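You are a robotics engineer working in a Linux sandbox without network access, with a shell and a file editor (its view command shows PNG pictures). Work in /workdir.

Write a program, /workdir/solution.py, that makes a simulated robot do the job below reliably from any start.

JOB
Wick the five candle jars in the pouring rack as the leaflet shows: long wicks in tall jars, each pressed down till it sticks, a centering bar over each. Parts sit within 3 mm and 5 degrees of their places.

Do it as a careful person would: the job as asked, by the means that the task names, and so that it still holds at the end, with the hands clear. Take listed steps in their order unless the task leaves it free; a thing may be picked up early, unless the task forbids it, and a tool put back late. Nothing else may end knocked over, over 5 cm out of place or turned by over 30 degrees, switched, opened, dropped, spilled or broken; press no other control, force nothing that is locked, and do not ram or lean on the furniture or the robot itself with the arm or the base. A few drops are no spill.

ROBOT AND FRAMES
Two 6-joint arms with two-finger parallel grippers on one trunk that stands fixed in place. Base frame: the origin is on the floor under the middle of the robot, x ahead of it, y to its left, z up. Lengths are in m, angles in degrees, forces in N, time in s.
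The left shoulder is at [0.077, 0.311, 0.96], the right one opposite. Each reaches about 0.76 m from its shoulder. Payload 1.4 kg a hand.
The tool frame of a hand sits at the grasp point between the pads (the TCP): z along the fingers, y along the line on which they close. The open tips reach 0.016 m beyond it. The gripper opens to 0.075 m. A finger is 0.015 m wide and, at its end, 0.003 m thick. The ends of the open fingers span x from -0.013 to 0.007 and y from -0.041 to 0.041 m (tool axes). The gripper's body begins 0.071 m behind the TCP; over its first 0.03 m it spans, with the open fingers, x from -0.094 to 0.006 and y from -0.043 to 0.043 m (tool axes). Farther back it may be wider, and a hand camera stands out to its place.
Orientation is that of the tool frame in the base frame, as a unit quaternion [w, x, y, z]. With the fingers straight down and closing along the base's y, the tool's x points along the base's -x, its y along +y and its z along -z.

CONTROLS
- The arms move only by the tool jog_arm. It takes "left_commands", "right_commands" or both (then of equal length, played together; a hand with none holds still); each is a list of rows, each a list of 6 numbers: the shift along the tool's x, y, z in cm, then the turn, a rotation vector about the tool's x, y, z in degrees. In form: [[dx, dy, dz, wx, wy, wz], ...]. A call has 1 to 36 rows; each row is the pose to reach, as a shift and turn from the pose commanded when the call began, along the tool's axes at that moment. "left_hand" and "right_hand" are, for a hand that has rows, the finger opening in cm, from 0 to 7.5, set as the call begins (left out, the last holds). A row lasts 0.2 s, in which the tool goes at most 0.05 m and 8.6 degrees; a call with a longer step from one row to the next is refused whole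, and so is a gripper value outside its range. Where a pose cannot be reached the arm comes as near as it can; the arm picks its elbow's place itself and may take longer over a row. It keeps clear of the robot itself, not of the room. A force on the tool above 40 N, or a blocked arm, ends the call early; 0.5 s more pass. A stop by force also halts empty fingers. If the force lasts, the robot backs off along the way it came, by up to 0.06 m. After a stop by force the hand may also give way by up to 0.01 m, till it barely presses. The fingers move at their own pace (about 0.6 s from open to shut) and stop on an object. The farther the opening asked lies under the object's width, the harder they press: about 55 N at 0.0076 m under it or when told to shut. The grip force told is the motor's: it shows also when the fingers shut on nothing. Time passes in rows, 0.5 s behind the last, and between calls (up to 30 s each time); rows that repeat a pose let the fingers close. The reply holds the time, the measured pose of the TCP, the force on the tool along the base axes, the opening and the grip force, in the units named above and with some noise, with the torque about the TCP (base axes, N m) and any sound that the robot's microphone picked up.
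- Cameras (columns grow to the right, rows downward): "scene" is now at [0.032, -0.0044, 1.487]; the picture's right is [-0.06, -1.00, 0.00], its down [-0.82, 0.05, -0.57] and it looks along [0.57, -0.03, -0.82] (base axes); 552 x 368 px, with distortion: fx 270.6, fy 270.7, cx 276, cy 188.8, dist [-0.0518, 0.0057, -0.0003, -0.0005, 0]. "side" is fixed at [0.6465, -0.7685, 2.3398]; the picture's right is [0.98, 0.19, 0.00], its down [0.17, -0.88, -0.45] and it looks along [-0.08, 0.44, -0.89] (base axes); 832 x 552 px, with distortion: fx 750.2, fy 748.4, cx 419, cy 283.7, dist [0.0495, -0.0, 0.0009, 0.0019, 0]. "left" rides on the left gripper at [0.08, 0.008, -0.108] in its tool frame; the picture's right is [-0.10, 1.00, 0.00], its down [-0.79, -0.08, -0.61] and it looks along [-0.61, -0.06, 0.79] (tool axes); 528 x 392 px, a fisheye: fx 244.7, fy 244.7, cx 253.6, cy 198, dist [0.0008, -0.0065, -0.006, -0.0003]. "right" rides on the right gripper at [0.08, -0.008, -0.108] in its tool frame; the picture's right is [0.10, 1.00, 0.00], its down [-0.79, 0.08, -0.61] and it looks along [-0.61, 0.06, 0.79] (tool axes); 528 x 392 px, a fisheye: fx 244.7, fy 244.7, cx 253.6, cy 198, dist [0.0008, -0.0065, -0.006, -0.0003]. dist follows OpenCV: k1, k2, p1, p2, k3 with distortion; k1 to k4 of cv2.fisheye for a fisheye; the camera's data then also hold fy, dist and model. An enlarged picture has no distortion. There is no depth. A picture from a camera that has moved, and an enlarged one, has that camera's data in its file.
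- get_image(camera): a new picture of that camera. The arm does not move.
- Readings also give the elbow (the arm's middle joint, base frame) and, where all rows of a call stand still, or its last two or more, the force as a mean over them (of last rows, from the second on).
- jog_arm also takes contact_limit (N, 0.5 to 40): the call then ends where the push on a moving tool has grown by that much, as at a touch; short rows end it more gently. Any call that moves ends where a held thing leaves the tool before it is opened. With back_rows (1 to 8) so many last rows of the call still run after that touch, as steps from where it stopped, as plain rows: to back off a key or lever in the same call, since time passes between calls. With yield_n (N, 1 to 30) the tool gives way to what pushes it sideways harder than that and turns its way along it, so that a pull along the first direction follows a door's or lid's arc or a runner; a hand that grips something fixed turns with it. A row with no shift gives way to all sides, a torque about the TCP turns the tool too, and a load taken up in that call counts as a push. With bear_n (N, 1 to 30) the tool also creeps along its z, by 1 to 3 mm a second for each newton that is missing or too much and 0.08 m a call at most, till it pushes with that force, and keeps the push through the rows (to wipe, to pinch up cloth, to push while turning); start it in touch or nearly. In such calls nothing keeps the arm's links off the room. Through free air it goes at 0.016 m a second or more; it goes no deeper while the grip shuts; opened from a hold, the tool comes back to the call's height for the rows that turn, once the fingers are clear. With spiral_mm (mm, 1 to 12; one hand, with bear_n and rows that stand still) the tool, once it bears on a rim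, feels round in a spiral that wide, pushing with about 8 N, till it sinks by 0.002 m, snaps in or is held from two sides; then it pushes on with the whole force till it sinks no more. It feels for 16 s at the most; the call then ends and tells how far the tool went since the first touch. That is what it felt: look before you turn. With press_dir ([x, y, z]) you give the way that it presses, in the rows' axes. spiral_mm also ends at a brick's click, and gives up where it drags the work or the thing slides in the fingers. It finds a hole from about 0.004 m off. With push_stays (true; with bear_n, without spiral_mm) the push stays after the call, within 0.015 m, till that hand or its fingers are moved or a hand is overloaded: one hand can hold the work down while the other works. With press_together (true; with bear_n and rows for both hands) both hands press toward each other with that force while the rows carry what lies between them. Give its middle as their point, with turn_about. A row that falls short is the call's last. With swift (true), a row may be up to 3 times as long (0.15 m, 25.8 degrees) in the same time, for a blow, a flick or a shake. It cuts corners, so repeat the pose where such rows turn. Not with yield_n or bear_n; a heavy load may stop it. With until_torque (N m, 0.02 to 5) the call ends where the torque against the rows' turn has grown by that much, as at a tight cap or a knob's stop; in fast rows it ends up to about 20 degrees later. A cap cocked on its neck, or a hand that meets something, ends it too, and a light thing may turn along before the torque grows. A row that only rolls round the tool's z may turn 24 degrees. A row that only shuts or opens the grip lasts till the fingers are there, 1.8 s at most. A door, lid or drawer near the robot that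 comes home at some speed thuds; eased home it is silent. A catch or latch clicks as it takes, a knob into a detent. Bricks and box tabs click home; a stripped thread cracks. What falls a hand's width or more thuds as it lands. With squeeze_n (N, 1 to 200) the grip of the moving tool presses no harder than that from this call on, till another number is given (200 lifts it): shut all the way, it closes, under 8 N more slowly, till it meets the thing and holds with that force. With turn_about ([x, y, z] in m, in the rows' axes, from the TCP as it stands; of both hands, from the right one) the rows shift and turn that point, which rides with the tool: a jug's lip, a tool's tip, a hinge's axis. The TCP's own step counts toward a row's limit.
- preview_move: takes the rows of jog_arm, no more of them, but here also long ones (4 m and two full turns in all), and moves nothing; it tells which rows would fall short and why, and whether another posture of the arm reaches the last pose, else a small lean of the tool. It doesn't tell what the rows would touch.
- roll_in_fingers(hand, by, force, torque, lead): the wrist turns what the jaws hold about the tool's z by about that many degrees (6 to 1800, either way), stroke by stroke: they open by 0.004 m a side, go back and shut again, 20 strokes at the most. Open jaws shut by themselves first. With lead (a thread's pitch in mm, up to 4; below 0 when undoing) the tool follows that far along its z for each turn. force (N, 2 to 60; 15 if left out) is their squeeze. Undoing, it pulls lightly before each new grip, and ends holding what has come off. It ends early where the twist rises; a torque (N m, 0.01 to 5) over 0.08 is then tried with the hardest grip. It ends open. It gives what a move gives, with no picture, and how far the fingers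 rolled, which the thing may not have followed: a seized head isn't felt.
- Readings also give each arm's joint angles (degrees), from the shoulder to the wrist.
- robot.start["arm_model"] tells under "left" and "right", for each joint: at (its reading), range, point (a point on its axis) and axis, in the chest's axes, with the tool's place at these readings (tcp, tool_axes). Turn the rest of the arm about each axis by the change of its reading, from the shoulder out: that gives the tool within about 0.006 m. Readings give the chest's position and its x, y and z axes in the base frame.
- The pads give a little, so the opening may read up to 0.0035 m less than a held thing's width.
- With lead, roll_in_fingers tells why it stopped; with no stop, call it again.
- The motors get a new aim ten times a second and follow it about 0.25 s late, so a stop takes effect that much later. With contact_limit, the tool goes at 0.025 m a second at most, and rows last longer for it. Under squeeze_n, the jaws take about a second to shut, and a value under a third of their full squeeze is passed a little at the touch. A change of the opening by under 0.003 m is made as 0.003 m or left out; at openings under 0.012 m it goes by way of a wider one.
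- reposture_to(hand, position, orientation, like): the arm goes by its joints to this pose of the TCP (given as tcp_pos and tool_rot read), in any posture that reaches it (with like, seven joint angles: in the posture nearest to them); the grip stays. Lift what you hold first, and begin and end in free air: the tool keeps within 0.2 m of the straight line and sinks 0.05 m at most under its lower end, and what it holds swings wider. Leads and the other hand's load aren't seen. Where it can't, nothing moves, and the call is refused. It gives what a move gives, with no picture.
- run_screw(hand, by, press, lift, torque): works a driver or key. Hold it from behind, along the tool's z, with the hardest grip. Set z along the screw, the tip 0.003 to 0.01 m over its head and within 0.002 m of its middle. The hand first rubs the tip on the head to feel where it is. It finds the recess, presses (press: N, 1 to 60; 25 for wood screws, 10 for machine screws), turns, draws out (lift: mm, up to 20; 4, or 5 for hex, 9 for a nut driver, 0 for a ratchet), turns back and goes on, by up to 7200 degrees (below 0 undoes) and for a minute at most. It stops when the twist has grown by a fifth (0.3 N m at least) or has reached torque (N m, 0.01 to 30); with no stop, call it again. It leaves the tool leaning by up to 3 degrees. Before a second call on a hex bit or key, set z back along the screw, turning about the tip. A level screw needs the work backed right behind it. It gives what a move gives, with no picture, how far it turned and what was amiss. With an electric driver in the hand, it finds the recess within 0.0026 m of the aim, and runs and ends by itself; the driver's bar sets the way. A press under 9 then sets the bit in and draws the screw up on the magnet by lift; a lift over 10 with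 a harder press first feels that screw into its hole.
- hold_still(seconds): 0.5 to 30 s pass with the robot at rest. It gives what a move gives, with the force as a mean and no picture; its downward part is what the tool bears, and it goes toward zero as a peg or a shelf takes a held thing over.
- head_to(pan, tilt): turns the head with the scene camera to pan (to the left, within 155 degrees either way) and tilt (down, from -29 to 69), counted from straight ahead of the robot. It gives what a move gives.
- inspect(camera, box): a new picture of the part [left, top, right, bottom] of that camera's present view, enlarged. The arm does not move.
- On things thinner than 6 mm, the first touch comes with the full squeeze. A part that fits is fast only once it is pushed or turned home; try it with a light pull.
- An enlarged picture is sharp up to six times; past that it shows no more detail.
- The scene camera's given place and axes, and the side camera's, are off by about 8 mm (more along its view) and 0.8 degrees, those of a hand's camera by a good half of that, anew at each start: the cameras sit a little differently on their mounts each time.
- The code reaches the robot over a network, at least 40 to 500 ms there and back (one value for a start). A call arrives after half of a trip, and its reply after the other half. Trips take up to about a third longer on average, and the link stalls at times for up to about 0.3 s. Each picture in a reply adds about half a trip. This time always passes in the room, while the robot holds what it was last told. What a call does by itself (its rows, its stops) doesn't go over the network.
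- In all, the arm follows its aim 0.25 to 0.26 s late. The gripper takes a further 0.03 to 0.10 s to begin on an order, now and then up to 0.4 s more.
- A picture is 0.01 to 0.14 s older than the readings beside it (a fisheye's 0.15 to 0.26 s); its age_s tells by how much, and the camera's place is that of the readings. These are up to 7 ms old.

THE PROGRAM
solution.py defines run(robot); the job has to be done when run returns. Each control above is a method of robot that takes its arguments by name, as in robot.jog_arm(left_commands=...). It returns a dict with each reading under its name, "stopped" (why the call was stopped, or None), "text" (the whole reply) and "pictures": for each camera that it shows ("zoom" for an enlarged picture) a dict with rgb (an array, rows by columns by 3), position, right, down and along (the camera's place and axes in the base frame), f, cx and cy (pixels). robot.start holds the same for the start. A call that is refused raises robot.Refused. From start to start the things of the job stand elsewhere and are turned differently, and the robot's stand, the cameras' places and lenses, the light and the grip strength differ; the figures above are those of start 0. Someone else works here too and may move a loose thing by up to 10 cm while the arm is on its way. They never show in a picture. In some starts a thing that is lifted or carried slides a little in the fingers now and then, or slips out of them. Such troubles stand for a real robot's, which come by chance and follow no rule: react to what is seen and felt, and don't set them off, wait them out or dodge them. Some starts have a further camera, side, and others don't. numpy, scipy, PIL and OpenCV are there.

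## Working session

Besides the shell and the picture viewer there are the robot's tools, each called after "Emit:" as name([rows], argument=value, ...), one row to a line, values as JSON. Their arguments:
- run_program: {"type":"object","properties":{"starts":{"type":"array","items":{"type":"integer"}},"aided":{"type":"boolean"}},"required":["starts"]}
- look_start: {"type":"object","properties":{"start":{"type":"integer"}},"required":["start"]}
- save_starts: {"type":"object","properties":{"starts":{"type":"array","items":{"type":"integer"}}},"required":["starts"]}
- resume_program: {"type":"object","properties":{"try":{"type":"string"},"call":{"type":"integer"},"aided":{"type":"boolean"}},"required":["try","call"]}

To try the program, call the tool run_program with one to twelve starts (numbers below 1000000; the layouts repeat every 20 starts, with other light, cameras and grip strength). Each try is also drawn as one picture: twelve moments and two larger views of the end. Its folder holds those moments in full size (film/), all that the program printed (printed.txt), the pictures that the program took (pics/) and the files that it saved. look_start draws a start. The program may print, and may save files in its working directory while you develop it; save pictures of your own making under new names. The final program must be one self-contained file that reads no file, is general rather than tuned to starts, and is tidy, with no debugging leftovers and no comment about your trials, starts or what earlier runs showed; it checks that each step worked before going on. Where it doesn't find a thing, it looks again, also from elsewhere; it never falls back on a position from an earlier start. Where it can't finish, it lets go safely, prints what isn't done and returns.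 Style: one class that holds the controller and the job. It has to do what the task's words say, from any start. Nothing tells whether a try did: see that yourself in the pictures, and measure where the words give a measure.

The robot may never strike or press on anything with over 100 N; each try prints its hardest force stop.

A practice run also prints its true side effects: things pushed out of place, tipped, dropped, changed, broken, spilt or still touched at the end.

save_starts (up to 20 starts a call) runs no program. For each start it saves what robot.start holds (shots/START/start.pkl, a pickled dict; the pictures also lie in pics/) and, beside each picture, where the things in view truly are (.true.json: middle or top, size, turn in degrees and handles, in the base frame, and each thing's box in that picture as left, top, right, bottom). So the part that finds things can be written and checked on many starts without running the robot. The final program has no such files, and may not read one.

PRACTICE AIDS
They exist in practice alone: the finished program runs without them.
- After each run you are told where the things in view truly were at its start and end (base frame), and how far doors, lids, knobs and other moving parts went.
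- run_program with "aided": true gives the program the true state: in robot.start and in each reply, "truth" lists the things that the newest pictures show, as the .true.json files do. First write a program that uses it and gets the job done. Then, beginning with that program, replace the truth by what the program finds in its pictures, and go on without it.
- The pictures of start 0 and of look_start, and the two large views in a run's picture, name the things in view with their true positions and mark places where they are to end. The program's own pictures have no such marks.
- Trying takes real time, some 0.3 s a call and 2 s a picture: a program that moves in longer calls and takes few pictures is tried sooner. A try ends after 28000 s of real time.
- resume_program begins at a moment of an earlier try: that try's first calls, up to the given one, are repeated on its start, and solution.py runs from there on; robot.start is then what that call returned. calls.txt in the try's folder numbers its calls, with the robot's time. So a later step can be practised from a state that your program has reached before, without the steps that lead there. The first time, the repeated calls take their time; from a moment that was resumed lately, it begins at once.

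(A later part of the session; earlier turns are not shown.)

```bash
cd /workdir && cat src/d_track.py src/e_move.py
```

```text
    def calibrate_camera(self, hand):
        """Find how the camera sits on its hand, from the fingers at two openings."""
        for opening in (0.04, 0.075):
            self.set_opening(hand, opening)
            fingers = SimpleNamespace(kind="fingers", swatch=np.zeros((0, 3)),
                                      edges=numbered(finger_edges(self.arms[hand].opening)))
            view = self.look(hand, carry(self.where(hand), fingers.edges[fingers.edges[:, 2] > -0.025, :3]))
            fit = self.fit_known(view, hand, fingers)
            if fit is None or fit.quality < FAIR_FIT:
                return False
            self.absorb(hand, hand, fit)
        return True

    def track(self, view, part, slacks=(NUDGE, SLIDE)):
        """Update a part from a view, allowing for it having moved by each of `slacks` in turn.

        Returns True if it was found, False if it is missing, None if it is out of sight.
        """
        fit, moved = self.fit_known(view, part), part.play
        if fit is None or fit.share < {"rack": 0.06, "wick": 0.15}.get(part.kind, 0.25):
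            return None
        freedom = np.array([1, 1, 0.1, 0.1, 0.1, 1]) if part.flat else 1
        for slack in slacks:
            if fit.quality < (SURE_FIT if slack is NUDGE else 0.65) or fit.strain > 15:
                wider = self.fit_known(view, part, slack=np.repeat(slack, 3) * freedom)
                if wider and wider.quality > fit.quality + 0.08 and wider.share > 0.7 * fit.share:
                    fit, moved = wider, part.play if slack is NUDGE else slack
        discoloured = part.parent is None and part.grips and colour_error(view, fit) > 0.15
        if fit.quality < (0.8 if discoloured else FAIR_FIT):
            return False
        self.loosen(part, np.repeat([0.03 * MM, 0.02 * DEG], 3) * freedom)
        states = self.arms[view.hand].states[PLAY]
        for share in (0.1, 0.25, 0.5, 1, 2):
            if self.surprise(view.hand, part, fit) > 25:
                if not slacks:
                    return False
                self.loosen(part, share * np.repeat(moved, 3) * freedom)
                self.covariance[states, states] += (2 * share * PLAY_SPREAD) ** 2 * (part.parent != view.hand)
        self.absorb(view.hand, part, fit)
        return True

    def outline_of(self, part):
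        return carry(self.where(part), part.skin)

    def observe(self, hand, parts, points=None):
        """Look closely at some parts; tell for each what `track` found."""
        if points is None:
            points = np.vstack([self.outline_of(part) for part in parts])
        view = self.look(hand, points)
        return [self.track(view, part) for part in parts]

    def check_length(self, hand, wick):
        """Look closely whether a wick is a short or a long one, and correct it."""
        view = self.look(hand, np.vstack([carry(self.where(wick), model.skin) for model in self.models["wick"]]))
        fits = [self.fit_known(view, wick, model, slack=np.repeat([MM, DEG], 3)) for model in self.models["wick"]]
        if all(fits):
            best = max(fits, key=lambda fit: evidence(view, fit) + 3 * (fit.part.size == wick.size))
            vars(wick).update(vars(best.part))
        return view

    def rest_on_bench(self, part):
        """If a part stands level at about the height of the board or table, it stands on it."""
        pose = self.where(part)
        gap = self.edge_gap(pose[:3, 3])
        top = BOARD if gap > 0 else TABLE
        if tilt_of(pose) < (2 if abs(gap) < 0.03 else 4) * DEG and abs(pose[2, 3] - top) < 4 * MM:
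            self.constrain(part, None, level_frame([*pose[:2, 3], top], yaw_of(pose)),
                           [1, 1, (0.3 if gap > 0 else 0.8) * MM, 0.15 * DEG, 0.15 * DEG, 10])
            part.flat = gap > 0.035

    # ------------------------------------------------------------ moving

    def jog(self, hand, commands, **options):
        """Send an arm through commanded poses. Returns why it stopped early, or None."""
        arm = self.arms[hand]
        for first in range(0, len(commands), 24):
            batch, into = commands[first:first + 24], inverse(arm.command)
            rows = [(twist_between(np.eye(4), into @ pose) / np.repeat([0.01, DEG], 3)).tolist()
                    for pose in batch]
            self.reply = self.robot.jog_arm(**{f"{hand}_commands": rows}, **options)
            for side in HANDS:
                self.note_motion(side, self.reading(side))
                self.arms[side].opening = self.reply[f"{side}_width"]
            arm.command, self.unrest = batch[-1], 0.35
            heard = self.reply["text"].partition("heard:")[2]
            self.sounds += [sound for sound in (SNAP, POP) if sound in heard]
            if self.reply["stopped"]:
                for each in self.arms.values():
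                    each.command = each.reading
                return self.reply["stopped"]
        return None

    def set_opening(self, hand, opening, **options):
        opening = min(opening, 0.075)
        if opening == 0 or abs(opening - self.arms[hand].opening) > 1.5 * MM:
            self.jog(hand, [self.arms[hand].command], **{f"{hand}_hand": 100 * opening}, **options)

    def reading_for(self, hand, tool):
        """What the arm has to read for its tool to be truly at this pose."""
        reading = tool
        for _ in range(3):
            reading = reading @ inverse(self.true_tool(hand, reading)[0]) @ tool
        return reading

    def command_for(self, hand, tool, push=0.0):
        """The command that brings the soft arm to a tool pose, pressing down with `push` N."""
        arm, reading = self.arms[hand], self.reading_for(hand, tool)
        joints = backward(arm, reading[None])[0][0]
        nominal, points, axes = forward(arm, joints)
        force = UP * ((arm.holding.weight if arm.holding else 0) - push)
        torques = (np.cross(nominal[:3, 3] - points, force) * axes).sum(1)
        return forward(arm, joints + torques / STIFFNESS)[0] @ inverse(nominal) @ reading

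    def follow(self, hand, commands):
        """Send an arm through commands that should neither stop it nor cost it its load."""
        stopped = self.jog(hand, commands)
        self.check_grip(hand)
        if stopped:
            raise RuntimeError(f"the {hand} arm was stopped: {stopped}")

    def steer(self, hand, tool, push=0.0, pace=0.012, rest=0):
        """Move straight to a nearby tool pose. Returns the twist by which it was missed."""
        arm = self.arms[hand]
        command = nudged(self.command_for(hand, tool, push), arm.trim)
        self.follow(hand, between(arm.command, command, pace, 4 * DEG) + [command] * rest)
        return twist_between(self.where(hand), tool)

    def trim_by(self, hand, miss, gains):
        """Add a share of a miss to the correction for the joints' friction."""
        trim = self.arms[hand].trim + miss * gains
        self.arms[hand].trim = np.r_[capped(trim[:3], 0.012), capped(trim[3:], 2 * DEG)]

    def align(self, hand, tool, within, height):
        """Steer to a tool pose until the hand is within the given distances of it."""
        for _ in range(6):
            miss = self.steer(hand, tool)
            aside, off, askew = np.linalg.norm(miss[:2]), abs(miss[2]), np.linalg.norm(miss[3:])
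            if aside < within and off < height and askew < 0.8 * DEG:
                break
            self.trim_by(hand, miss, np.repeat([0.8 if aside > 1.5 * MM else 0.5,
                                                0.7 * (off > 0.7 * height),
                                                0.6 * (askew > 0.5 * DEG)], [2, 1, 3]))
        if max(aside, off) > 4 * MM:
            raise RuntimeError(f"the {hand} hand doesn't get to its place")

    def check_grip(self, hand):
        arm = self.arms[hand]
        part = arm.holding
        if part is not None and arm.opening < max(arm.held_width - 4 * MM, 0.6 * MM):
            self.attach(part, None)
            arm.holding, self.fallen = None, part
            raise RuntimeError(f"the {part.name} slipped out of the {hand} hand")

    def joints_for(self, hand, tools):
        """Joint angles for a stack of true tool poses, and how much room the limits leave."""
        arm = self.arms[hand]
        own = self.state[arm.states]
        joints, bend = backward(arm, shifted(tools, -own[BASE][:3]))
        read = joints - own[OFFSET]
        room = np.minimum(read - arm.limits[:, 0], arm.limits[:, 1] - read).min(1)
        return joints, np.minimum(room, (bend - LEAST_BEND) / 2)

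    def arm_balls(self, hand, tool):
        """Balls (x, y, z, radius) that cover an arm with its tool at this pose."""
        points = forward(self.arms[hand], self.joints_for(hand, tool[None])[0][0])[1]
        links = np.vstack([np.linspace(points[k], points[k + 1], 4) for k in (1, 2, 3)])
        return np.vstack([np.c_[links, np.full(len(links), 0.055)],
                          np.c_[carry(tool, HAND_BALLS[:, :3]), HAND_BALLS[:, 3]]])

    def gap_to_other_arm(self, hand, tools, others=None):
        """How far the arm stays from the other one, as it stands or at the given tool poses."""
        other = OTHER[hand]
        theirs = np.vstack([self.arm_balls(other, tool) for tool in others or [self.where(other)]])
        own = np.array([self.arm_balls(hand, tool) for tool in tools])
        return (np.linalg.norm(own[:, :, None, :3] - theirs[:, :3], axis=3)
                - own[:, :, None, 3] - theirs[:, 3]).min(axis=(1, 2))

    def obstacles(self, but=()):
        """Surface points of all known things, save the given and the held ones."""
        return np.vstack([np.zeros((0, 3))] + [
            self.outline_of(part) for part in self.parts
            if part.parent not in HANDS and not any(part is other for other in but)])

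    def room_gaps(self, points, farthest):
        """How far points stay above the bench, and from what stands behind it and the robot's body.

        Nothing is taken to stand close behind `farthest`, the x of a place that is known to be free.
        """
        floor, back = BOARD, 0.57 if self.rack is None else self.where(self.rack)[0, 3] + 0.07
        if self.board is not None:
            pose = self.where(self.board)
            over = (np.abs(carry(inverse(pose), points)[..., :2]) < np.array(BOARD_HALF) + 2 * MM).all(-1)
            floor, back = np.where(over, BOARD, TABLE), pose[0, 3] + BOARD_HALF[0] + 0.02
        (x, y, z), shoulder = np.moveaxis(points, -1, 0), self.arms["left"].points[0]
        return z - floor, np.min([max(back, farthest + 0.043) + 0.2 * (z - BOARD) - x,
                                  np.maximum(x - STAND_FRONT, z - STAND_TOP),
                                  np.hypot(x - shoulder[0], np.abs(y) - shoulder[1]) - SHOULDER_RADIUS], axis=0)

    def path_gaps(self, hand, path, obstacles):
        """How far the hand, and what it holds, stay from everything at each pose of a path."""
        arm = self.arms[hand]
        points, gaps = hand_corners(arm.opening), hand_gaps(path, arm.opening, obstacles, 0.03)
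        if arm.holding is not None:
            load = carry(arm.holding.pose, arm.holding.skin)
            points = np.vstack([points, load])
            gaps = np.minimum(gaps, cKDTree(obstacles).query(carry(path, load))[0].min(1) - 3 * MM)
        above, around = self.room_gaps(carry(path, points), path[[0, -1], 0, 3].max() + 0.007)
        return np.minimum(gaps, np.minimum(above, around).min(1))

    def tool_at(self, hand, joints):
        arm = self.arms[hand]
        return shifted(forward(arm, joints)[0], self.state[arm.states[BASE]][:3])

    def within_reach(self, hand, tools):
        """The poses, changed where need be so that no joint comes to its end."""
        arm = self.arms[hand]
        low, high = (arm.limits + [2 * DEG, -2 * DEG]).T + self.state[arm.states[OFFSET]]
        return np.array([tool if room > 2 * DEG else self.tool_at(hand, np.clip(joints, low, high))
                         for tool, joints, room in zip(tools, *self.joints_for(hand, tools))])

    def plan_path(self, hand, goal, start=None):
        """The lowest free way to a tool pose, as legs up, across and down; none if there is no way."""
        start, obstacles = self.where(hand) if start is None else start, self.obstacles()
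        ends = np.array([start, goal])
        joints = self.joints_for(hand, ends)[0]
        count = int(max(np.abs(joints[1] - joints[0]).max() / (2 * DEG),
                        np.linalg.norm(goal[:3, 3] - start[:3, 3]) / 0.008)) + 2
        sweep = np.array([start] + [self.tool_at(hand, angles) for angles in np.linspace(*joints, count)[1:-1]] + [goal])
        end_gaps = np.minimum(self.path_gaps(hand, ends, obstacles) - 1.5 * MM, 0.016)
        best = (-0.008, [])
        for height in np.arange(0, 0.22, 0.015) + min(start[2, 3], goal[2, 3]):
            across = sweep.copy()
            across[:, 2, 3] = np.maximum(np.linspace(start[2, 3], goal[2, 3], count), height)
            moved = np.abs(across - sweep)[:, 2, 3] > MM
            if moved.any():
                across[moved] = self.within_reach(hand, across[moved])
            legs = [between(start, across[0], 0.008, 2 * DEG), list(across),
                    between(across[-1], goal, 0.008, 2 * DEG)]
            path = np.array(sum(legs, []))
            away = np.linalg.norm((path[:, None, :3, 3] - ends[:, :3, 3])[..., :2], axis=2)
            away += 0.2 * np.linalg.norm(path[:, None, :3, :3] - ends[:, :3, :3], axis=(2, 3))
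            wanted = np.minimum((end_gaps + 0.4 * away).min(1), 0.016)
            spare = (self.path_gaps(hand, path, obstacles) - wanted).min()
            best = max(best, (spare, legs), key=lambda option: option[0])
            if spare >= 0:
                break
        return best[1]

    def way_home(self, hand, start=None):
        """The legs by which a hand gets back to its own side, well above everything."""
        side = 1 if hand == "left" else -1
        return self.plan_path(hand, tool_frame([0.29, side * 0.44, BOARD + 0.22], side * 20 * DEG, 0), start)

    def park(self, hand):
        """Take a hand home; the other one first, if it is in the way."""
        if self.gap_to_other_arm(hand, waypoints(self.way_home(hand), self.where(hand))).min() < 0.01:
            self.run_legs(OTHER[hand], self.way_home(OTHER[hand]))
        self.run_legs(hand, self.way_home(hand))

    def travel(self, hand, goal):
        """Go to a tool pose by a free way. The other arm is parked if that crosses its own way home."""
        other, legs = OTHER[hand], self.plan_path(hand, goal)
        theirs = waypoints(self.way_home(other), self.where(other))
        if legs and self.gap_to_other_arm(hand, waypoints(legs, shifted(goal, -UP * PICK_RISE)), theirs).min() < 0.02:
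            self.park(other)
            legs = self.plan_path(hand, goal)
        self.run_legs(hand, legs)

    def travel_to_best(self, hand, tools, scores):
        """Go to the best of some tool poses that has a free way to it. Returns its index, or None."""
        for index in np.argsort(-scores)[:8]:
            if self.plan_path(hand, tools[index]):
                self.travel(hand, tools[index])
                return index
        return None

    def run_legs(self, hand, legs):
        arm = self.arms[hand]
        if not legs:
            raise RuntimeError(f"there is no free way for the {hand} hand")
        for leg in legs:
            if any(extent(twist_between(self.where(hand), leg[-1])) > (5 * MM, 1.5 * DEG)):
                self.recall_command(hand)
                commands = [arm.command]
                for tool in leg[2:-1:3] + leg[-1:]:
                    commands += between(commands[-1], self.command_for(hand, tool),
                                        0.03 if arm.holding else 0.042, 7.5 * DEG)
                arm.trim = np.zeros(6)
                self.follow(hand, commands[1:] + commands[-1:])
        self.recall_command(hand)

    def recall_command(self, hand):
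        """The robot never tells its command; in free air, that is off the readings by friction alone."""
        arm = self.arms[hand]
        drift = twist_between(arm.command, self.command_for(hand, self.where(hand)))
        friction = np.r_[capped(drift[:3], 7 * MM), capped(drift[3:], 0.9 * DEG)]
        arm.command = nudged(arm.command, drift - 0.8 * friction)

    def back_off(self, hand):
        """Raise open fingers from whatever lies between them."""
        tool = self.where(hand)
        if tool[2, 3] < BOARD + 0.15:
            self.steer(hand, self.within_reach(hand, shifted(tool[None], PICK_RISE * way_out(tool)))[0])

    def vantages(self, hand, target, distances, leans, height=0.0):
        """Free tool poses from which the camera sees a point clear of the fingers."""
        arm = self.arms[hand]
        sight = np.array([-np.sin(14 * DEG), 0, np.cos(14 * DEG)])
        tools = np.array([tool_frame(target, heading, lean * DEG) @ frame(-arm.mount[:3, 3] - distance * sight)
                          for heading in np.arange(24) * 15 * DEG for lean in leans for distance in distances])
        tools = tools[(self.joints_for(hand, tools)[1] > 6 * DEG) & (tools[:, 2, 3] > BOARD + height)]
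        above, around = self.room_gaps(carry(tools, hand_corners(0.075)), target[0])
        free = np.minimum(np.minimum(above, around).min(1), hand_gaps(tools, 0.075, self.obstacles(), 0.03))
        return tools[free > 0.018]
```

```bash
cd /workdir && cat src/f_find.py
```

```text
    # ------------------------------------------------------------ finding

    def look_over(self, hand, middle, half, distances):
        """A picture of a patch of the bench, from a side from which it wasn't seen before."""
        arm = self.arms[hand]
        patch = middle + np.array(list(itertools.product(*[np.linspace(-h, h, 5) for h in half], (0, 0.07))))
        tools = self.vantages(hand, middle + UP * 0.02, distances, (0, 10, 20, 30), height=0.15)
        if not len(tools):
            return None
        cameras, tips = tools @ arm.mount, project(arm.lens, arm.mount, np.zeros(3))
        pixels = np.array([project(arm.lens, camera, patch) for camera in cameras])
        shown = (np.abs(pixels - [arm.lens["cx"], arm.lens["cy"]]) < LENS_FIELD).all(2) & (pixels[..., 1] < tips[1])
        sights = middle - cameras[:, :3, 3]
        distance, sights, novelty = np.linalg.norm(sights, axis=1), unit(sights), 0.7
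        for spot, sight in self.looked_at:
            if np.linalg.norm(spot - middle) < 0.06:
                novelty = np.minimum(novelty, np.linalg.norm(sights - sight, axis=1))
        joints = self.joints_for(hand, np.r_[tools, self.where(hand)[None]])[0]
        scores = (4 * shown.mean(1) + 3 * novelty - 2 * distance - np.abs(np.arccos(-sights[:, 2]) - 28 * DEG)
                  - 0.1 * np.abs(joints[:-1] - joints[-1]).max(1))
        best = self.travel_to_best(hand, tools, scores)
        if best is None:
            return None
        self.looked_at.append((middle, sights[best]))
        self.set_opening(hand, 0.075)
        return self.look(hand, patch)

    def hands_for(self, point):
        """Both hands, the nearer one first."""
        return HANDS if point[1] > 0 else HANDS[::-1]

    def scan(self, view, camera, part, pose, shifts, shrink):
        """How well a part's outline and colour fit as it is shifted over the bench, and its share in view."""
        seen = self.seen_edges(view, camera, part, pose, None)
        if len(seen.points) < 15:
            return np.zeros(len(shifts)), 0
        every, count = 1 + len(seen.points) // (60 if part.grips else 150), len(part.swatch)
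        points = np.vstack([carry(pose, part.swatch), seen.points[::every]])
        moves = self.pixel_slopes(view, camera, pose, points)[:, :, :2].astype(np.float32)
        pixels = project(view.picture, camera, points)[:, None].astype(np.float32) + shifts @ moves.swapaxes(1, 2)
        colour = 0.3 + 0.7 * (off_colour(view, part, pixels[:count]) == 0).mean(0)
        return colour * outline_scores(view, pixels[count:], seen.normals[::every], shrink), seen.share

    def likely_poses(self, view, part, poses, shifts, shrink, count, allowed=lambda spots: 1):
        """The best-fitting of the given poses, each shifted over the bench; none close to a better one."""
        camera, found, chosen = self.camera(view.hand)[0], [], []
        for pose in poses:
            scores, share = self.scan(view, camera, part, pose, shifts, shrink)
            middles = carry(pose, UP * part.height / 2) + np.pad(shifts, ((0, 0), (0, 1)))
            scores *= min(1, share + 0.3) * allowed(middles)
            for _ in range(3):
                best = scores.argmax()
                found.append((scores[best], middles[best], shifted(pose, [*shifts[best], 0])))
                scores[np.abs(shifts - shifts[best]).max(1) < 0.02] = 0
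        for score, middle, pose in sorted(found, key=lambda option: -option[0]):
            if score > 0.12 and all(np.linalg.norm(middle - other) > 0.015 for other, _ in chosen):
                chosen.append((middle, pose))
                if len(chosen) == count:
                    break
        return [pose for _, pose in chosen]

    def spot_rack(self, hand, middle):
        """Look for the rack round a point of the bench and enter it. Tells whether it was found."""
        view = self.look_over(hand, middle, (0.16, 0.32), (0.42, 0.46, 0.5))
        if view is None:
            return False
        rack, camera = self.rack or new_part("rack"), self.camera(hand)[0]
        poses = [level_frame(middle + [*shift, height], yaw * DEG) for shift in square_grid(0.12, 0.12)
                 for height in (-0.02, 0, 0.02) for yaw in range(0, 180, 3)]
        spread = np.diag(np.repeat([0.012, 2.5 * DEG], 3) ** 2)

        def best_fit(guesses):
            fits = [self.match(view, camera, rack, pose, spread, self.screens(but=rack)) for pose in guesses]
            return max(filter(None, fits), key=lambda fit: fit.quality * min(1, fit.share + 0.3), default=None)

        shrink = int(np.clip(view.picture["f"] / 60, 2, 4))
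        fit = best_fit(self.likely_poses(view, rack, poses, square_grid(0.06, 0.005), shrink, 5))
        if fit is not None:     # the rings all look alike: try it shifted by whole rings as well
            fit = best_fit(fit.pose @ frame(ring_seat(index)) for index in range(5))
        if fit is not None:
            view = self.look(hand, carry(fit.pose, rack.skin))
            fit = best_fit(fit.pose @ frame(UP * height) for height in (-0.01, 0, 0.01))
        if fit is None or fit.quality < FAIR_FIT - 0.03 * sum(map(bool, self.stations)):
            return False
        if self.rack is not None and fit.pose[:3, 0] @ self.where(rack)[:3, 0] < 0:
            fit.pose = fit.pose @ level_frame((0, 0, 0), np.pi)
        self.add_part(rack, level_frame([*fit.pose[:2, 3], BOARD], yaw_of(fit.pose)),
                      [0.05, 0.05, 0.2 * MM, 0.1 * DEG, 0.1 * DEG, 0.2])
        self.absorb(hand, rack, fit)
        self.rack = rack
        return True

    def find_rack(self):
        """Look for the rack where it was last, or else straight ahead, and to both sides of that."""
        middle = np.array([0.52, 0, BOARD]) if self.rack is None else self.where(self.rack)[:3, 3]
        tries = itertools.product((0, -0.1, 0.1), HANDS[::-1])
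        if not any(self.spot_rack(hand, middle + [-0.4 * abs(aside), aside, 0]) for aside, hand in tries):
            raise RuntimeError("the rack was not found")

    def study_rack(self, hand, count):
        """Look at the rack from widely differing postures, to learn the arm's errors."""
        arm, visited, missed = self.arms[hand], [], 0
        for number in range(count):
            seats = sorted(carry(self.where(self.rack), [ring_seat(index) for index in range(5)]),
                           key=lambda seat: np.linalg.norm(seat - arm.points[0]))
            tools = self.vantages(hand, seats[1 + number % 2], (0.3, 0.36), (-10, 5, 20, 35), height=0.17)
            joints = self.joints_for(hand, tools)[0] * [2, 1, 1, 1.5, 2, 0.6]
            if visited:
                scores = np.min([np.linalg.norm(joints - old, axis=1) for old in visited], axis=0)
            else:
                scores = -np.abs(joints[:, 4:]).sum(1) - tools[:, 2, 2]
            best = self.travel_to_best(hand, tools, scores)
            if best is not None:
                visited.append(joints[best])
                missed = 0 if self.observe(hand, [self.rack])[0] else missed + 1
                if missed > 1:
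                    self.find_rack()

    def find_board(self):
        """Find the board under the rack, from its edges in the pictures of both hands."""
        board, views = self.board or new_part("board"), []
        middle = np.array([*self.where(self.rack)[:2, 3], BOARD]) - [0.06, 0, 0]
        for hand, side in (("left", 1), ("right", -1)):
            view = self.look_over(hand, middle + [0, side * 0.24, 0], (0.22, 0.22), (0.42, 0.46, 0.5))
            if view is not None:
                views.append((view, self.camera(hand)[0]))
        shifts, best = square_grid(0.02, 0.002), (0.35, None)
        for shift, yaw in itertools.product(square_grid(0.12, 0.04), np.arange(-3, 3.1, 0.5) * DEG):
            pose = level_frame(middle + [*shift, 0], yaw)
            scores = sum(np.multiply(*self.scan(view, camera, board, pose, shifts, 2)) for view, camera in views)
            best = max(best, (np.max(scores), shifted(pose, [*shifts[np.argmax(scores)], 0])),
                       key=lambda option: option[0])
        if best[1] is None:
            return False
        self.add_part(board, best[1], [2 * MM, 2 * MM, 0.1 * MM, 0.05 * DEG, 0.05 * DEG, 0.5 * DEG])
        self.board = board
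        return True

    def edge_gap(self, points):
        """How far points lie inside the board's edge (below 0: outside)."""
        return (BOARD_HALF - np.abs(carry(inverse(self.where(self.board)), points)[..., :2])).min(-1)

    def claim_edges(self, view, parts):
        """Mark the edges of known parts in a view, so that they don't count for another part."""
        camera = self.camera(view.hand)[0]
        for part in parts:
            seen = self.seen_edges(view, camera, part, self.where(part), self.screens(but=part))
            along = seen.normals[:, ::-1] * [1, -1] * view.picture["f"] / 100
            ends = np.stack([seen.pixels - along, seen.pixels + along], axis=1)
            cv2.polylines(view.free, list(np.round(ends).astype(np.int32)), False, 0, 3)
        view.maps = {}

    def fit_guess(self, view, model, pose, propped):
        """Fit a part near a guessed pose. Unless `propped`, it lies flat or on the board's edge."""
        camera, middle = self.camera(view.hand)[0], carry(pose, UP * model.height / 2)
        gap, sight = self.edge_gap(middle), unit(middle - camera[:3, 3])
        askew, flat = 8 * DEG < tilt_of(pose) < 60 * DEG, abs(gap) > 0.04 and not propped
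        if flat and askew:
            return None
        foot = TABLE if gap < -0.01 or (askew and gap < 0.04) else BOARD - 0.004 * (gap < 0.01)
        pose = shifted(pose, sight / sight[2] * (foot + 0.012 * propped - carry(pose, model.skin)[:, 2].min()))
        spread = np.diag([2.5 * MM, 2.5 * MM, 1.2 * MM, 0.7 * DEG, 0.7 * DEG, 4 * DEG] if flat else
                         [4 * MM] * 3 + [6 * DEG] * 3) ** 2
        spread[:3, :3] += propped * np.outer(sight, sight) * 0.02 ** 2
        return self.match(view, camera, model, pose, spread, self.screens())

    def guesses(self, view, model, middle, effort):
        """Fits of a model in a view of the bench round `middle`.

        From an effort of 1 on it may have fallen over, from 2 on it may lie on other things.
        """
        margin = (0.0 if model.kind == "wick" else 0.1) + 0.06 * effort
        back = self.where(self.board)[0, 3] + BOARD_HALF[0] + (0.0 if model.kind == "wick" else 0.06)

        def allowed(spots):
            return (self.edge_gap(spots) > -margin) & (spots[:, 0] < back + 0.02 * effort)

        fits = []
        for roll, yaws in attitudes(model.kind, effort > 0):
            poses = [resting(model, turn(UP * yaw * DEG) @ turn([roll * DEG, 0, 0]), middle + [*shift, 0])
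                     for yaw in yaws for shift in square_grid(0.11, 0.11)]
            shrink = {"jar": 3, "bar": 2, "wick": 2 if roll else 1}[model.kind]
            shifts = square_grid(0.055, (1 + shrink) * 0.6 * MM)
            fits += [self.fit_guess(view, model, pose, effort > 1)
                     for pose in self.likely_poses(view, model, poses, shifts, shrink, 4 if roll else 7, allowed)]
        return list(filter(None, fits))

    def find_parts(self, view, models, middle, effort):
        """Enter the new parts that a view shows, each after a closer look."""
        hand, camera = view.hand, self.camera(view.hand)[0]
        self.claim_edges(view, self.parts)
        fits = sum((self.guesses(view, model, middle, effort) for model in models), [])
        for _ in range(12):
            fits = sorted((fit for fit in fits if merit(view, fit) > 0.42), key=lambda fit: -merit(view, fit))
            if not fits:
                break
            sights = unit(np.array([carry(fit.pose, fit.part.swatch).mean(0) for fit in fits]) - camera[:3, 3])
            same = np.linalg.norm(sights - sights[0], axis=1) < 3 * DEG
            rivals = [(fit, model) for fit in list(itertools.compress(fits, same))[:6]
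                      for model in (self.models["wick"] if fit.part.kind == "wick" else [fit.part])]
            fits = list(itertools.compress(fits, ~same))
            close = self.look(hand, np.vstack([carry(fit.pose, model.skin) for fit, model in rivals]))
            self.claim_edges(close, self.parts)
            rivals = [self.refine(close, self.camera(hand)[0], model, fit.pose, fit.expected, fit.spread, 7,
                                  self.screens()) for fit, model in rivals]
            best = max((fit for fit in rivals if fit and merit(close, fit) > 0.45),
                       key=lambda fit: evidence(close, fit), default=None)
            if best is not None and merit(close, best) > 0.52:
                self.claim_edges(view, [self.enter(hand, best, merit(close, best))])

    def enter(self, hand, fit, belief):
        """Enter a newly found part."""
        part = copy.copy(fit.part)
        part.belief = belief
        self.add_part(part, fit.pose, 2 * np.sqrt(np.diag(fit.spread)))
        self.absorb(hand, part, fit)
        self.rest_on_bench(part)
        if part.round:          # its spin is free: set it so that its y axis is level
            level = inverse(part.pose)[:2, 2]
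            part.pose = part.pose @ level_frame((0, 0, 0), np.arctan2(level[1], level[0]))
        return part

    def lose(self, part):
        """Forget a part that is not where it was, and note where to look for it."""
        self.leads.append(np.array([*self.where(part)[:2, 3], BOARD]))
        self.parts = [known for known in self.parts if known is not part]

    def loose_parts(self):
        return [part for part in self.parts if part.kind in KINDS and part.parent is None]

    def lacking(self):
        """The models of which fewer parts are known than the job takes."""
        short_of = self.wanted - Counter(part.name for part in self.parts)
        return [model for kind in KINDS for model in self.models[kind] if short_of[model.name]]

    def tiles(self):
        """The middles of patches that cover the board and its surroundings, right side first."""
        spots = [(-1, -3), (1, -3), (1, -1), (-1, -1), (-1, 1), (1, 1), (1, 3), (-1, 3)]
        return list(carry(self.where(self.board), [(0.115 * x, 0.11 * y, 0) for x, y in spots]))

    def search_patch(self, middle, models, effort):
        """Check on the known parts in a patch of the bench, and enter new ones."""
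        views = (self.look_over(hand, middle, (0.15, 0.15), (0.36, 0.42)) for hand in self.hands_for(middle))
        view = next(filter(None, views), None)
        if view is None:
            return
        self.track(view, self.rack, ())
        for part in self.loose_parts():
            found = self.track(view, part, ())
            if found is False and self.observe(view.hand, [part])[0] is False:
                self.lose(part)
            elif found and effort and part.kind == "wick" and any(model.kind == "wick" for model in models):
                self.check_length(view.hand, part)
        self.find_parts(view, models, middle, effort)

    def search(self):
        """Look for what is missing: round its last place first, then everywhere, from ever new sides."""
        for effort in (1, 1, 2):
            places = self.leads[-3:] + sorted(self.tiles(), key=lambda tile: min(
                (np.linalg.norm(tile - lead) for lead in self.leads), default=0))
            for middle in places:
                if self.lacking():
                    self.search_patch(middle, self.lacking(), effort)
        for model in self.lacking():
            print(f"a {model.name} was not found")
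        self.wanted &= Counter(part.name for part in self.parts)
        self.leads = []

    def confirm(self, parts, times):
        """Look at some parts from new sides; tell for each whether it is there.

        It goes on till each has been found that many times, four looks at the most.
        """
        middle, votes = self.where(parts[-1])[:3, 3], np.zeros(len(parts))
        for hand in self.hands_for(middle) * 2:
            view = self.look_over(hand, middle, (0.045, 0.045), (0.3, 0.36))
            if view is not None:
                votes += [{True: 1, None: 0, False: -0.6}[self.track(view, part)] for part in parts]
            if votes.min() >= times:
                break
        return votes > 0

    def survey(self):
        """Find the rack, learn the arms' errors on it, and find the board and the parts."""
        for hand in HANDS:
            if not self.calibrate_camera(hand):
                self.park(hand)
                self.calibrate_camera(hand)
        self.park("left")
        self.find_rack()
        for hand in HANDS[::-1]:
            self.study_rack(hand, 6)
        if not any(self.find_board() for _ in range(3)):
            raise RuntimeError("the board was not found")
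        for middle in self.tiles():
            self.search_patch(middle, sum(self.models.values(), []), 0)
```

```bash
cd /workdir && cat src/g_plan.py src/i_job.py
```

```text
    # ------------------------------------------------------------ planning

    def rate_holds(self, hand, part, pose, tools, opening, rise, obstacles):
        """For each grip: the cost of holding the part with it at `pose`, and the tool's pose."""
        options = (pose @ symmetries(part))[None] @ tools[:, None]
        flat = options.reshape(-1, 4, 4)
        cost = np.full(len(flat), np.inf)
        index = np.nonzero(flat[:, 2, 2] < -np.cos(75 * DEG))[0]
        room = np.minimum(self.joints_for(hand, flat[index])[1],
                          self.joints_for(hand, shifted(flat[index], UP * rise))[1])
        index, room = index[room > 2 * DEG], room[room > 2 * DEG]
        corners = hand_corners(opening)
        above, around = self.room_gaps(carry(flat[index], corners), pose[0, 3])
        tips = corners[:, 2] > 0
        gap = np.minimum(above[:, ~tips].min(1), around.min(1))
        grace = 2 * MM * (part.parent in HANDS)     # a grip may have turned out a little unlike its plan
        fine = (above[:, tips].min(1) > 1.2 * MM - grace) & (gap > 3 * MM - grace)
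        index, room = index[fine], room[fine]
        gap = np.minimum(gap[fine], hand_gaps(flat[index], opening, obstacles, 0.016))
        lean = np.arccos(-flat[index, 2, 2].clip(-1, 1))
        cost[index] = np.where(gap > 2.5 * MM - grace, 0, np.inf) + (
            2 * np.maximum(1 - room / (12 * DEG), 0) ** 2 + 5 * np.maximum(1 - gap / 0.016, 0) ** 3
            + (lean / (50 * DEG)) ** 2)
        for side, tool in self.mishaps:
            change = np.abs(flat - tool)[:, :3]
            cost += 1.5 * (side == hand) * (change[..., :3].max((1, 2)) < 0.4) * (change[..., 3].max(1) < 0.03)
        cost = cost.reshape(options.shape[:2])
        best = cost.argmin(1)
        return cost.min(1), options[np.arange(len(best)), best]

    def holds(self, part, pose, rise):
        """For each hand and kind of grip, the costs and tool poses of `rate_holds`."""
        obstacles = self.obstacles(but=[part])
        return {(hand, number): self.rate_holds(hand, part, pose, way.tools, way.width + OPEN_BY,
                                                rise, obstacles)
                for hand in HANDS for number, way in enumerate(part.grips)}

    @staticmethod
    def best_move(part, first, second):
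        """The cheapest way to take a part with one of the first holds to one of the second."""
        (hand, number), total = min(((key, first[key][0] + second[key][0] + part.grips[key[1]].cost)
                                     for key in first), key=lambda option: option[1].min())
        best = total.argmin()
        return SimpleNamespace(part=part, cost=total[best], hand=hand, width=part.grips[number].width,
                               tool=first[hand, number][1][best], stop=None)

    def free_spots(self, part, count):
        """Places on the board with room to put a part down, the handiest first."""
        grid = np.array(list(itertools.product(np.linspace(-1, 1, 12), np.linspace(-1, 1, 30), [0])))
        spots = carry(self.where(self.board), grid * (np.r_[BOARD_HALF, 0] - 0.04))
        others = self.obstacles(but=[part, self.board])
        room = cKDTree(others[:, :2]).query(spots[:, :2])[0] - np.abs(part.skin[:, :2]).max()
        reach = np.max([np.linalg.norm((spots - arm.points[0])[:, :2], axis=1)
                        for arm in self.arms.values()], axis=0)
        score = np.minimum(room, 0.045) - 0.25 * np.maximum(reach - 0.45, 0)
        chosen = []
        for spot in spots[np.argsort(-score)][room[np.argsort(-score)] > 0.012]:
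            if len(chosen) < count and all(np.linalg.norm(spot - other) > 0.045 for other in chosen):
                chosen.append(spot)
        return chosen

    def laid_down(self, part, attitude):
        """Poses in which a part could be put down on the board, turned as `attitude`."""
        upright = attitude[2, 2] > 0.999
        yaws = [0] if upright and part.round else np.arange(0, 180 if upright else 360, 22.5) * DEG
        return [resting(part, turn(UP * yaw) @ attitude, spot) for spot in self.free_spots(part, 5) for yaw in yaws]

    def plan_stop(self, part, there=None):
        """The cheapest move of a part to a free place on the board, on its way to one of the holds `there`.

        It is put down upright, or on its side if it lies upside down.
        """
        here, moves = self.holds(part, self.where(part), PICK_RISE), []
        for stop in self.laid_down(part, turn([np.pi / 2 * (tilt_of(self.where(part)) > 135 * DEG), 0, 0])):
            halfway = self.holds(part, stop, PICK_RISE)
            move = self.best_move(part, here, halfway)
            move.cost += STOP_COST + (min(self.best_move(part, halfway, there).cost, 12) if there else 0)
            move.stop = stop
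            moves.append(move)
        return min(moves, key=lambda move: move.cost)

    def plan_move(self, kind, station):
        """The next move that brings a part to a station: straight there, or to the board first.

        If there is none, the move takes the nearest other part out of the way.
        """
        goal, rise = self.place_of(kind, station), self.way_in(kind, station) + 0.02
        parts, strays = self.spares(kind, station), self.strays(station)
        for stray in strays:
            if len(strays) == 1 and any(stray is part for part in parts):
                parts = strays
            elif np.isfinite((move := self.plan_stop(stray)).cost):
                return move
        ends = [self.holds(part, goal, rise) for part in parts]
        moves = [self.best_move(part, self.holds(part, self.where(part), PICK_RISE), there)
                 for part, there in zip(parts, ends)]

        def doubt(move):
            return move.cost + 20 * max(0.62 - move.part.belief, 0)

        reachable = any(np.isfinite(cost).any() for cost, _ in ends[0].values())
        for part, there in zip(parts, ends):
            if reachable and min(move.cost for move in moves) > STOP_COST + 1 + 2 * (len(moves) > len(parts)):
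                moves.append(self.plan_stop(part, there))
        best = min(moves, key=doubt)
        if np.isfinite(best.cost):
            return best
        place = (self.where(best.part) if reachable else goal)[:3, 3]
        for part in sorted(self.loose_parts(), key=lambda part: np.linalg.norm(self.where(part)[:3, 3] - place))[:3]:
            if part is not best.part and np.isfinite((move := self.plan_stop(part)).cost):
                return move
        raise RuntimeError(f"no hand can bring a {best.part.name} to its place")

    def spares(self, kind, station):
        """The loose parts that would do for a station."""
        return [part for part in self.loose_parts() if part.name == name_of(kind, LEAFLET_ORDER[station])]

    def strays(self, station):
        """The loose parts that lie in or on a station, the highest first."""
        middle = carry(self.where(self.rack), ring_seat(station))
        return sorted((part for part in self.loose_parts()
                       if np.linalg.norm((self.outline_of(part) - middle)[:, :2], axis=1).min() < RING_MOUTH),
                      key=lambda part: -self.outline_of(part)[:, 2].max())

    @staticmethod
    def seat(kind, station):
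        """Where a part of this kind belongs, in the frame of the rack."""
        height = {"jar": 0, "wick": RECESS_FLOOR, "bar": JAR_HEIGHT[LEAFLET_ORDER[station]] - BAR_UNDERSIDE}
        return level_frame(ring_seat(station) + UP * (RACK_PLATE + height[kind]), np.pi / 2)

    @staticmethod
    def way_in(kind, station):
        """How far a part goes down from where it first meets its seat."""
        size = LEAFLET_ORDER[station]
        return {"jar": RING_TOP - RACK_PLATE, "wick": JAR_HEIGHT[size] - RECESS_FLOOR,
                "bar": WICK_HEIGHT[size] + RECESS_FLOOR - JAR_HEIGHT[size]}[kind]

    def place_of(self, kind, station, rise=0.0):
        """The world pose of a part that is `rise` above its seat, going by what carries it."""
        pose, placed = shifted(self.where(self.rack) @ self.seat(kind, station), UP * rise), self.stations[station]
        if kind == "wick":
            pose[:2, 3] = self.where(placed["jar"])[:2, 3]
        if kind == "bar":
            wick = self.where(placed["wick"])
            along = min(pose[2, 3] + BAR_UNDERSIDE - wick[2, 3], placed["wick"].height)
            pose[:2, 3] = carry(wick, UP * along)[:2]
        return pose

    def seat_error(self, part, station):
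        """How far a part is shifted, and turned, from its place at a station."""
        seat = self.where(self.rack) @ self.seat(part.kind, station)
        return extent(twist_between(seat @ nearest_spin(part, inverse(seat) @ self.where(part)), self.where(part)))

    def has_entered(self, part, station):
        """Whether a part is so near its place at a station that it needn't be lifted again."""
        return all(self.seat_error(part, station) < (6 * MM, 25 * DEG if part.kind == "bar" else 6 * DEG))

    # ------------------------------------------------------------ the job

    def fill(self, kind, station):
        """Bring a part to its place at a station, by way of the board where it needs another grip."""
        for _ in range(6):
            if not self.spares(kind, station):
                return
            move = self.plan_move(kind, station)
            if self.pick(move):
                if move.stop is None:
                    self.insert(move.hand, station)
                    print(f"the {move.part.name} is in place at ring {station + 1}")
                    return
                self.lift(move.hand)
                self.put_down(move.hand, move.stop)
        raise RuntimeError(f"no {kind} got to ring {station + 1}")

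    def empty_hand(self, hand):
        """Leave a held part in the seat that it has entered, or else put it on the board."""
        part = self.arms[hand].holding
        if not any(self.has_entered(part, station) for station in range(5)):
            self.lift(hand)
            for attitude in (np.eye(3), self.where(part)[:3, :3]):
                cost, pose = min(((self.tool_for(hand, pose, 0.02)[0], pose) for pose in self.laid_down(part, attitude)),
                                 key=lambda option: option[0])
                if np.isfinite(cost) and self.failures["put down"] < 4:
                    self.failures["put down"] += 1
                    self.put_down(hand, pose, blind=self.failures["put down"] > 2)
                    self.failures["put down"] = 0
                    return
            pose = resting(part, self.where(part)[:3, :3], np.array([*self.where(part)[:2, 3], BOARD]))
            self.touch_down(self.new_task(hand, lambda rise: shifted(pose, UP * rise)))
        self.failures["put down"] = 0
        self.release(hand)

    def trace_fall(self):
        """See whether a part that slipped over its station has dropped into it; else it is lost."""
        part, self.fallen = self.fallen, None
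        for station, placed in enumerate(self.stations):
            if len(placed) == KINDS.index(part.kind):
                seat, pose = self.place_of(part.kind, station), self.where(part)
                if np.linalg.norm((seat - pose)[:2, 3]) < 0.025:
                    self.add_part(part, seat @ level_frame((0, 0, 0), yaw_of(inverse(seat) @ pose)),
                                  [4 * MM, 4 * MM, 3 * MM, 7 * DEG, 7 * DEG, 7 * DEG])
                    if self.confirm([part], 2)[0]:
                        return
        self.lose(part)

    def check_station(self, station):
        """Look whether all at a station is still in its place; what isn't has to be done again."""
        placed = self.stations[station]
        things = [self.rack, *placed.values()]
        found = self.confirm(things, 1)
        if not found[0]:
            self.find_rack()
            found = self.confirm(things, 1)
        fine = True
        for part, there in zip(things[1:], found[1:]):
            covered = part.kind != "bar" and "bar" in placed and found[-1]
            loose = part.kind == "wick" and station == self.doubted and self.sounds[-1:] == [POP]
            fine = fine and (there or covered) and not loose and self.sits_well(part, station)
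            if not fine:
                print(f"the {part.name} at ring {station + 1} is out of place")
                self.attach(placed.pop(part.kind), None)
                part.play = NUDGE
                if not there:
                    self.lose(part)
        return fine

    def put_right(self):
        """After a mishap: empty the hands, and find out where everything is."""
        for hand in HANDS:
            if self.arms[hand].holding is not None:
                self.empty_hand(hand)
        if self.attempt is not None:
            hand, self.attempt = self.attempt[0], None
            self.back_off(hand)
        if self.fallen is not None:
            self.trace_fall()
        if self.doubted is not None:
            self.check_station(self.doubted)
            self.doubted = None
        self.search()

    def next_step(self):
        """The kind and station of the next part to place, or None."""
        for (number, kind), station in itertools.product(enumerate(KINDS), STATION_ORDER):
            if (len(self.stations[station]) == number and self.failures[kind, station] < PATIENCE
                    and self.spares(kind, station)):
                return kind, station
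        return None

    def work(self):
        """Take step after step, till all is in place and checked or nothing more can be done."""
        surveyed = False
        while self.failures[None] < 2 * PATIENCE:
            step = None
            try:
                if not surveyed:
                    self.survey()
                    surveyed = True
                self.put_right()
                step = self.next_step()
                if step is not None:
                    self.fill(*step)
                    self.attempt = None
                elif all([self.check_station(station) for station in range(5)]):
                    return
                else:
                    self.failures[None] += 2
            except (RuntimeError, ValueError, self.robot.Refused) as error:
                self.note_failure(step, error, 1 if surveyed else 5)

    def note_failure(self, step, error, weight):
        print(error)
        self.failures[step] += weight
        if self.attempt is not None:
            self.mishaps.append(self.attempt)

    def finish(self):
        """Let go, clear the hands, and tell what isn't done."""
        for hand, _ in itertools.product(HANDS, range(4)):
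            try:
                if self.arms[hand].holding is not None:
                    self.empty_hand(hand)
                self.park(hand)
            except (RuntimeError, ValueError, self.robot.Refused) as error:
                print(error)
        undone = [f"{kind} at ring {station + 1}" for kind in KINDS
                  for station, placed in enumerate(self.stations) if kind not in placed]
        print("Not done: " + ", ".join(undone) if undone else "All five jars are wicked and have their bars.")


def run(robot):
    wicker = CandleWicker(robot)
    wicker.work()
    wicker.finish()
```

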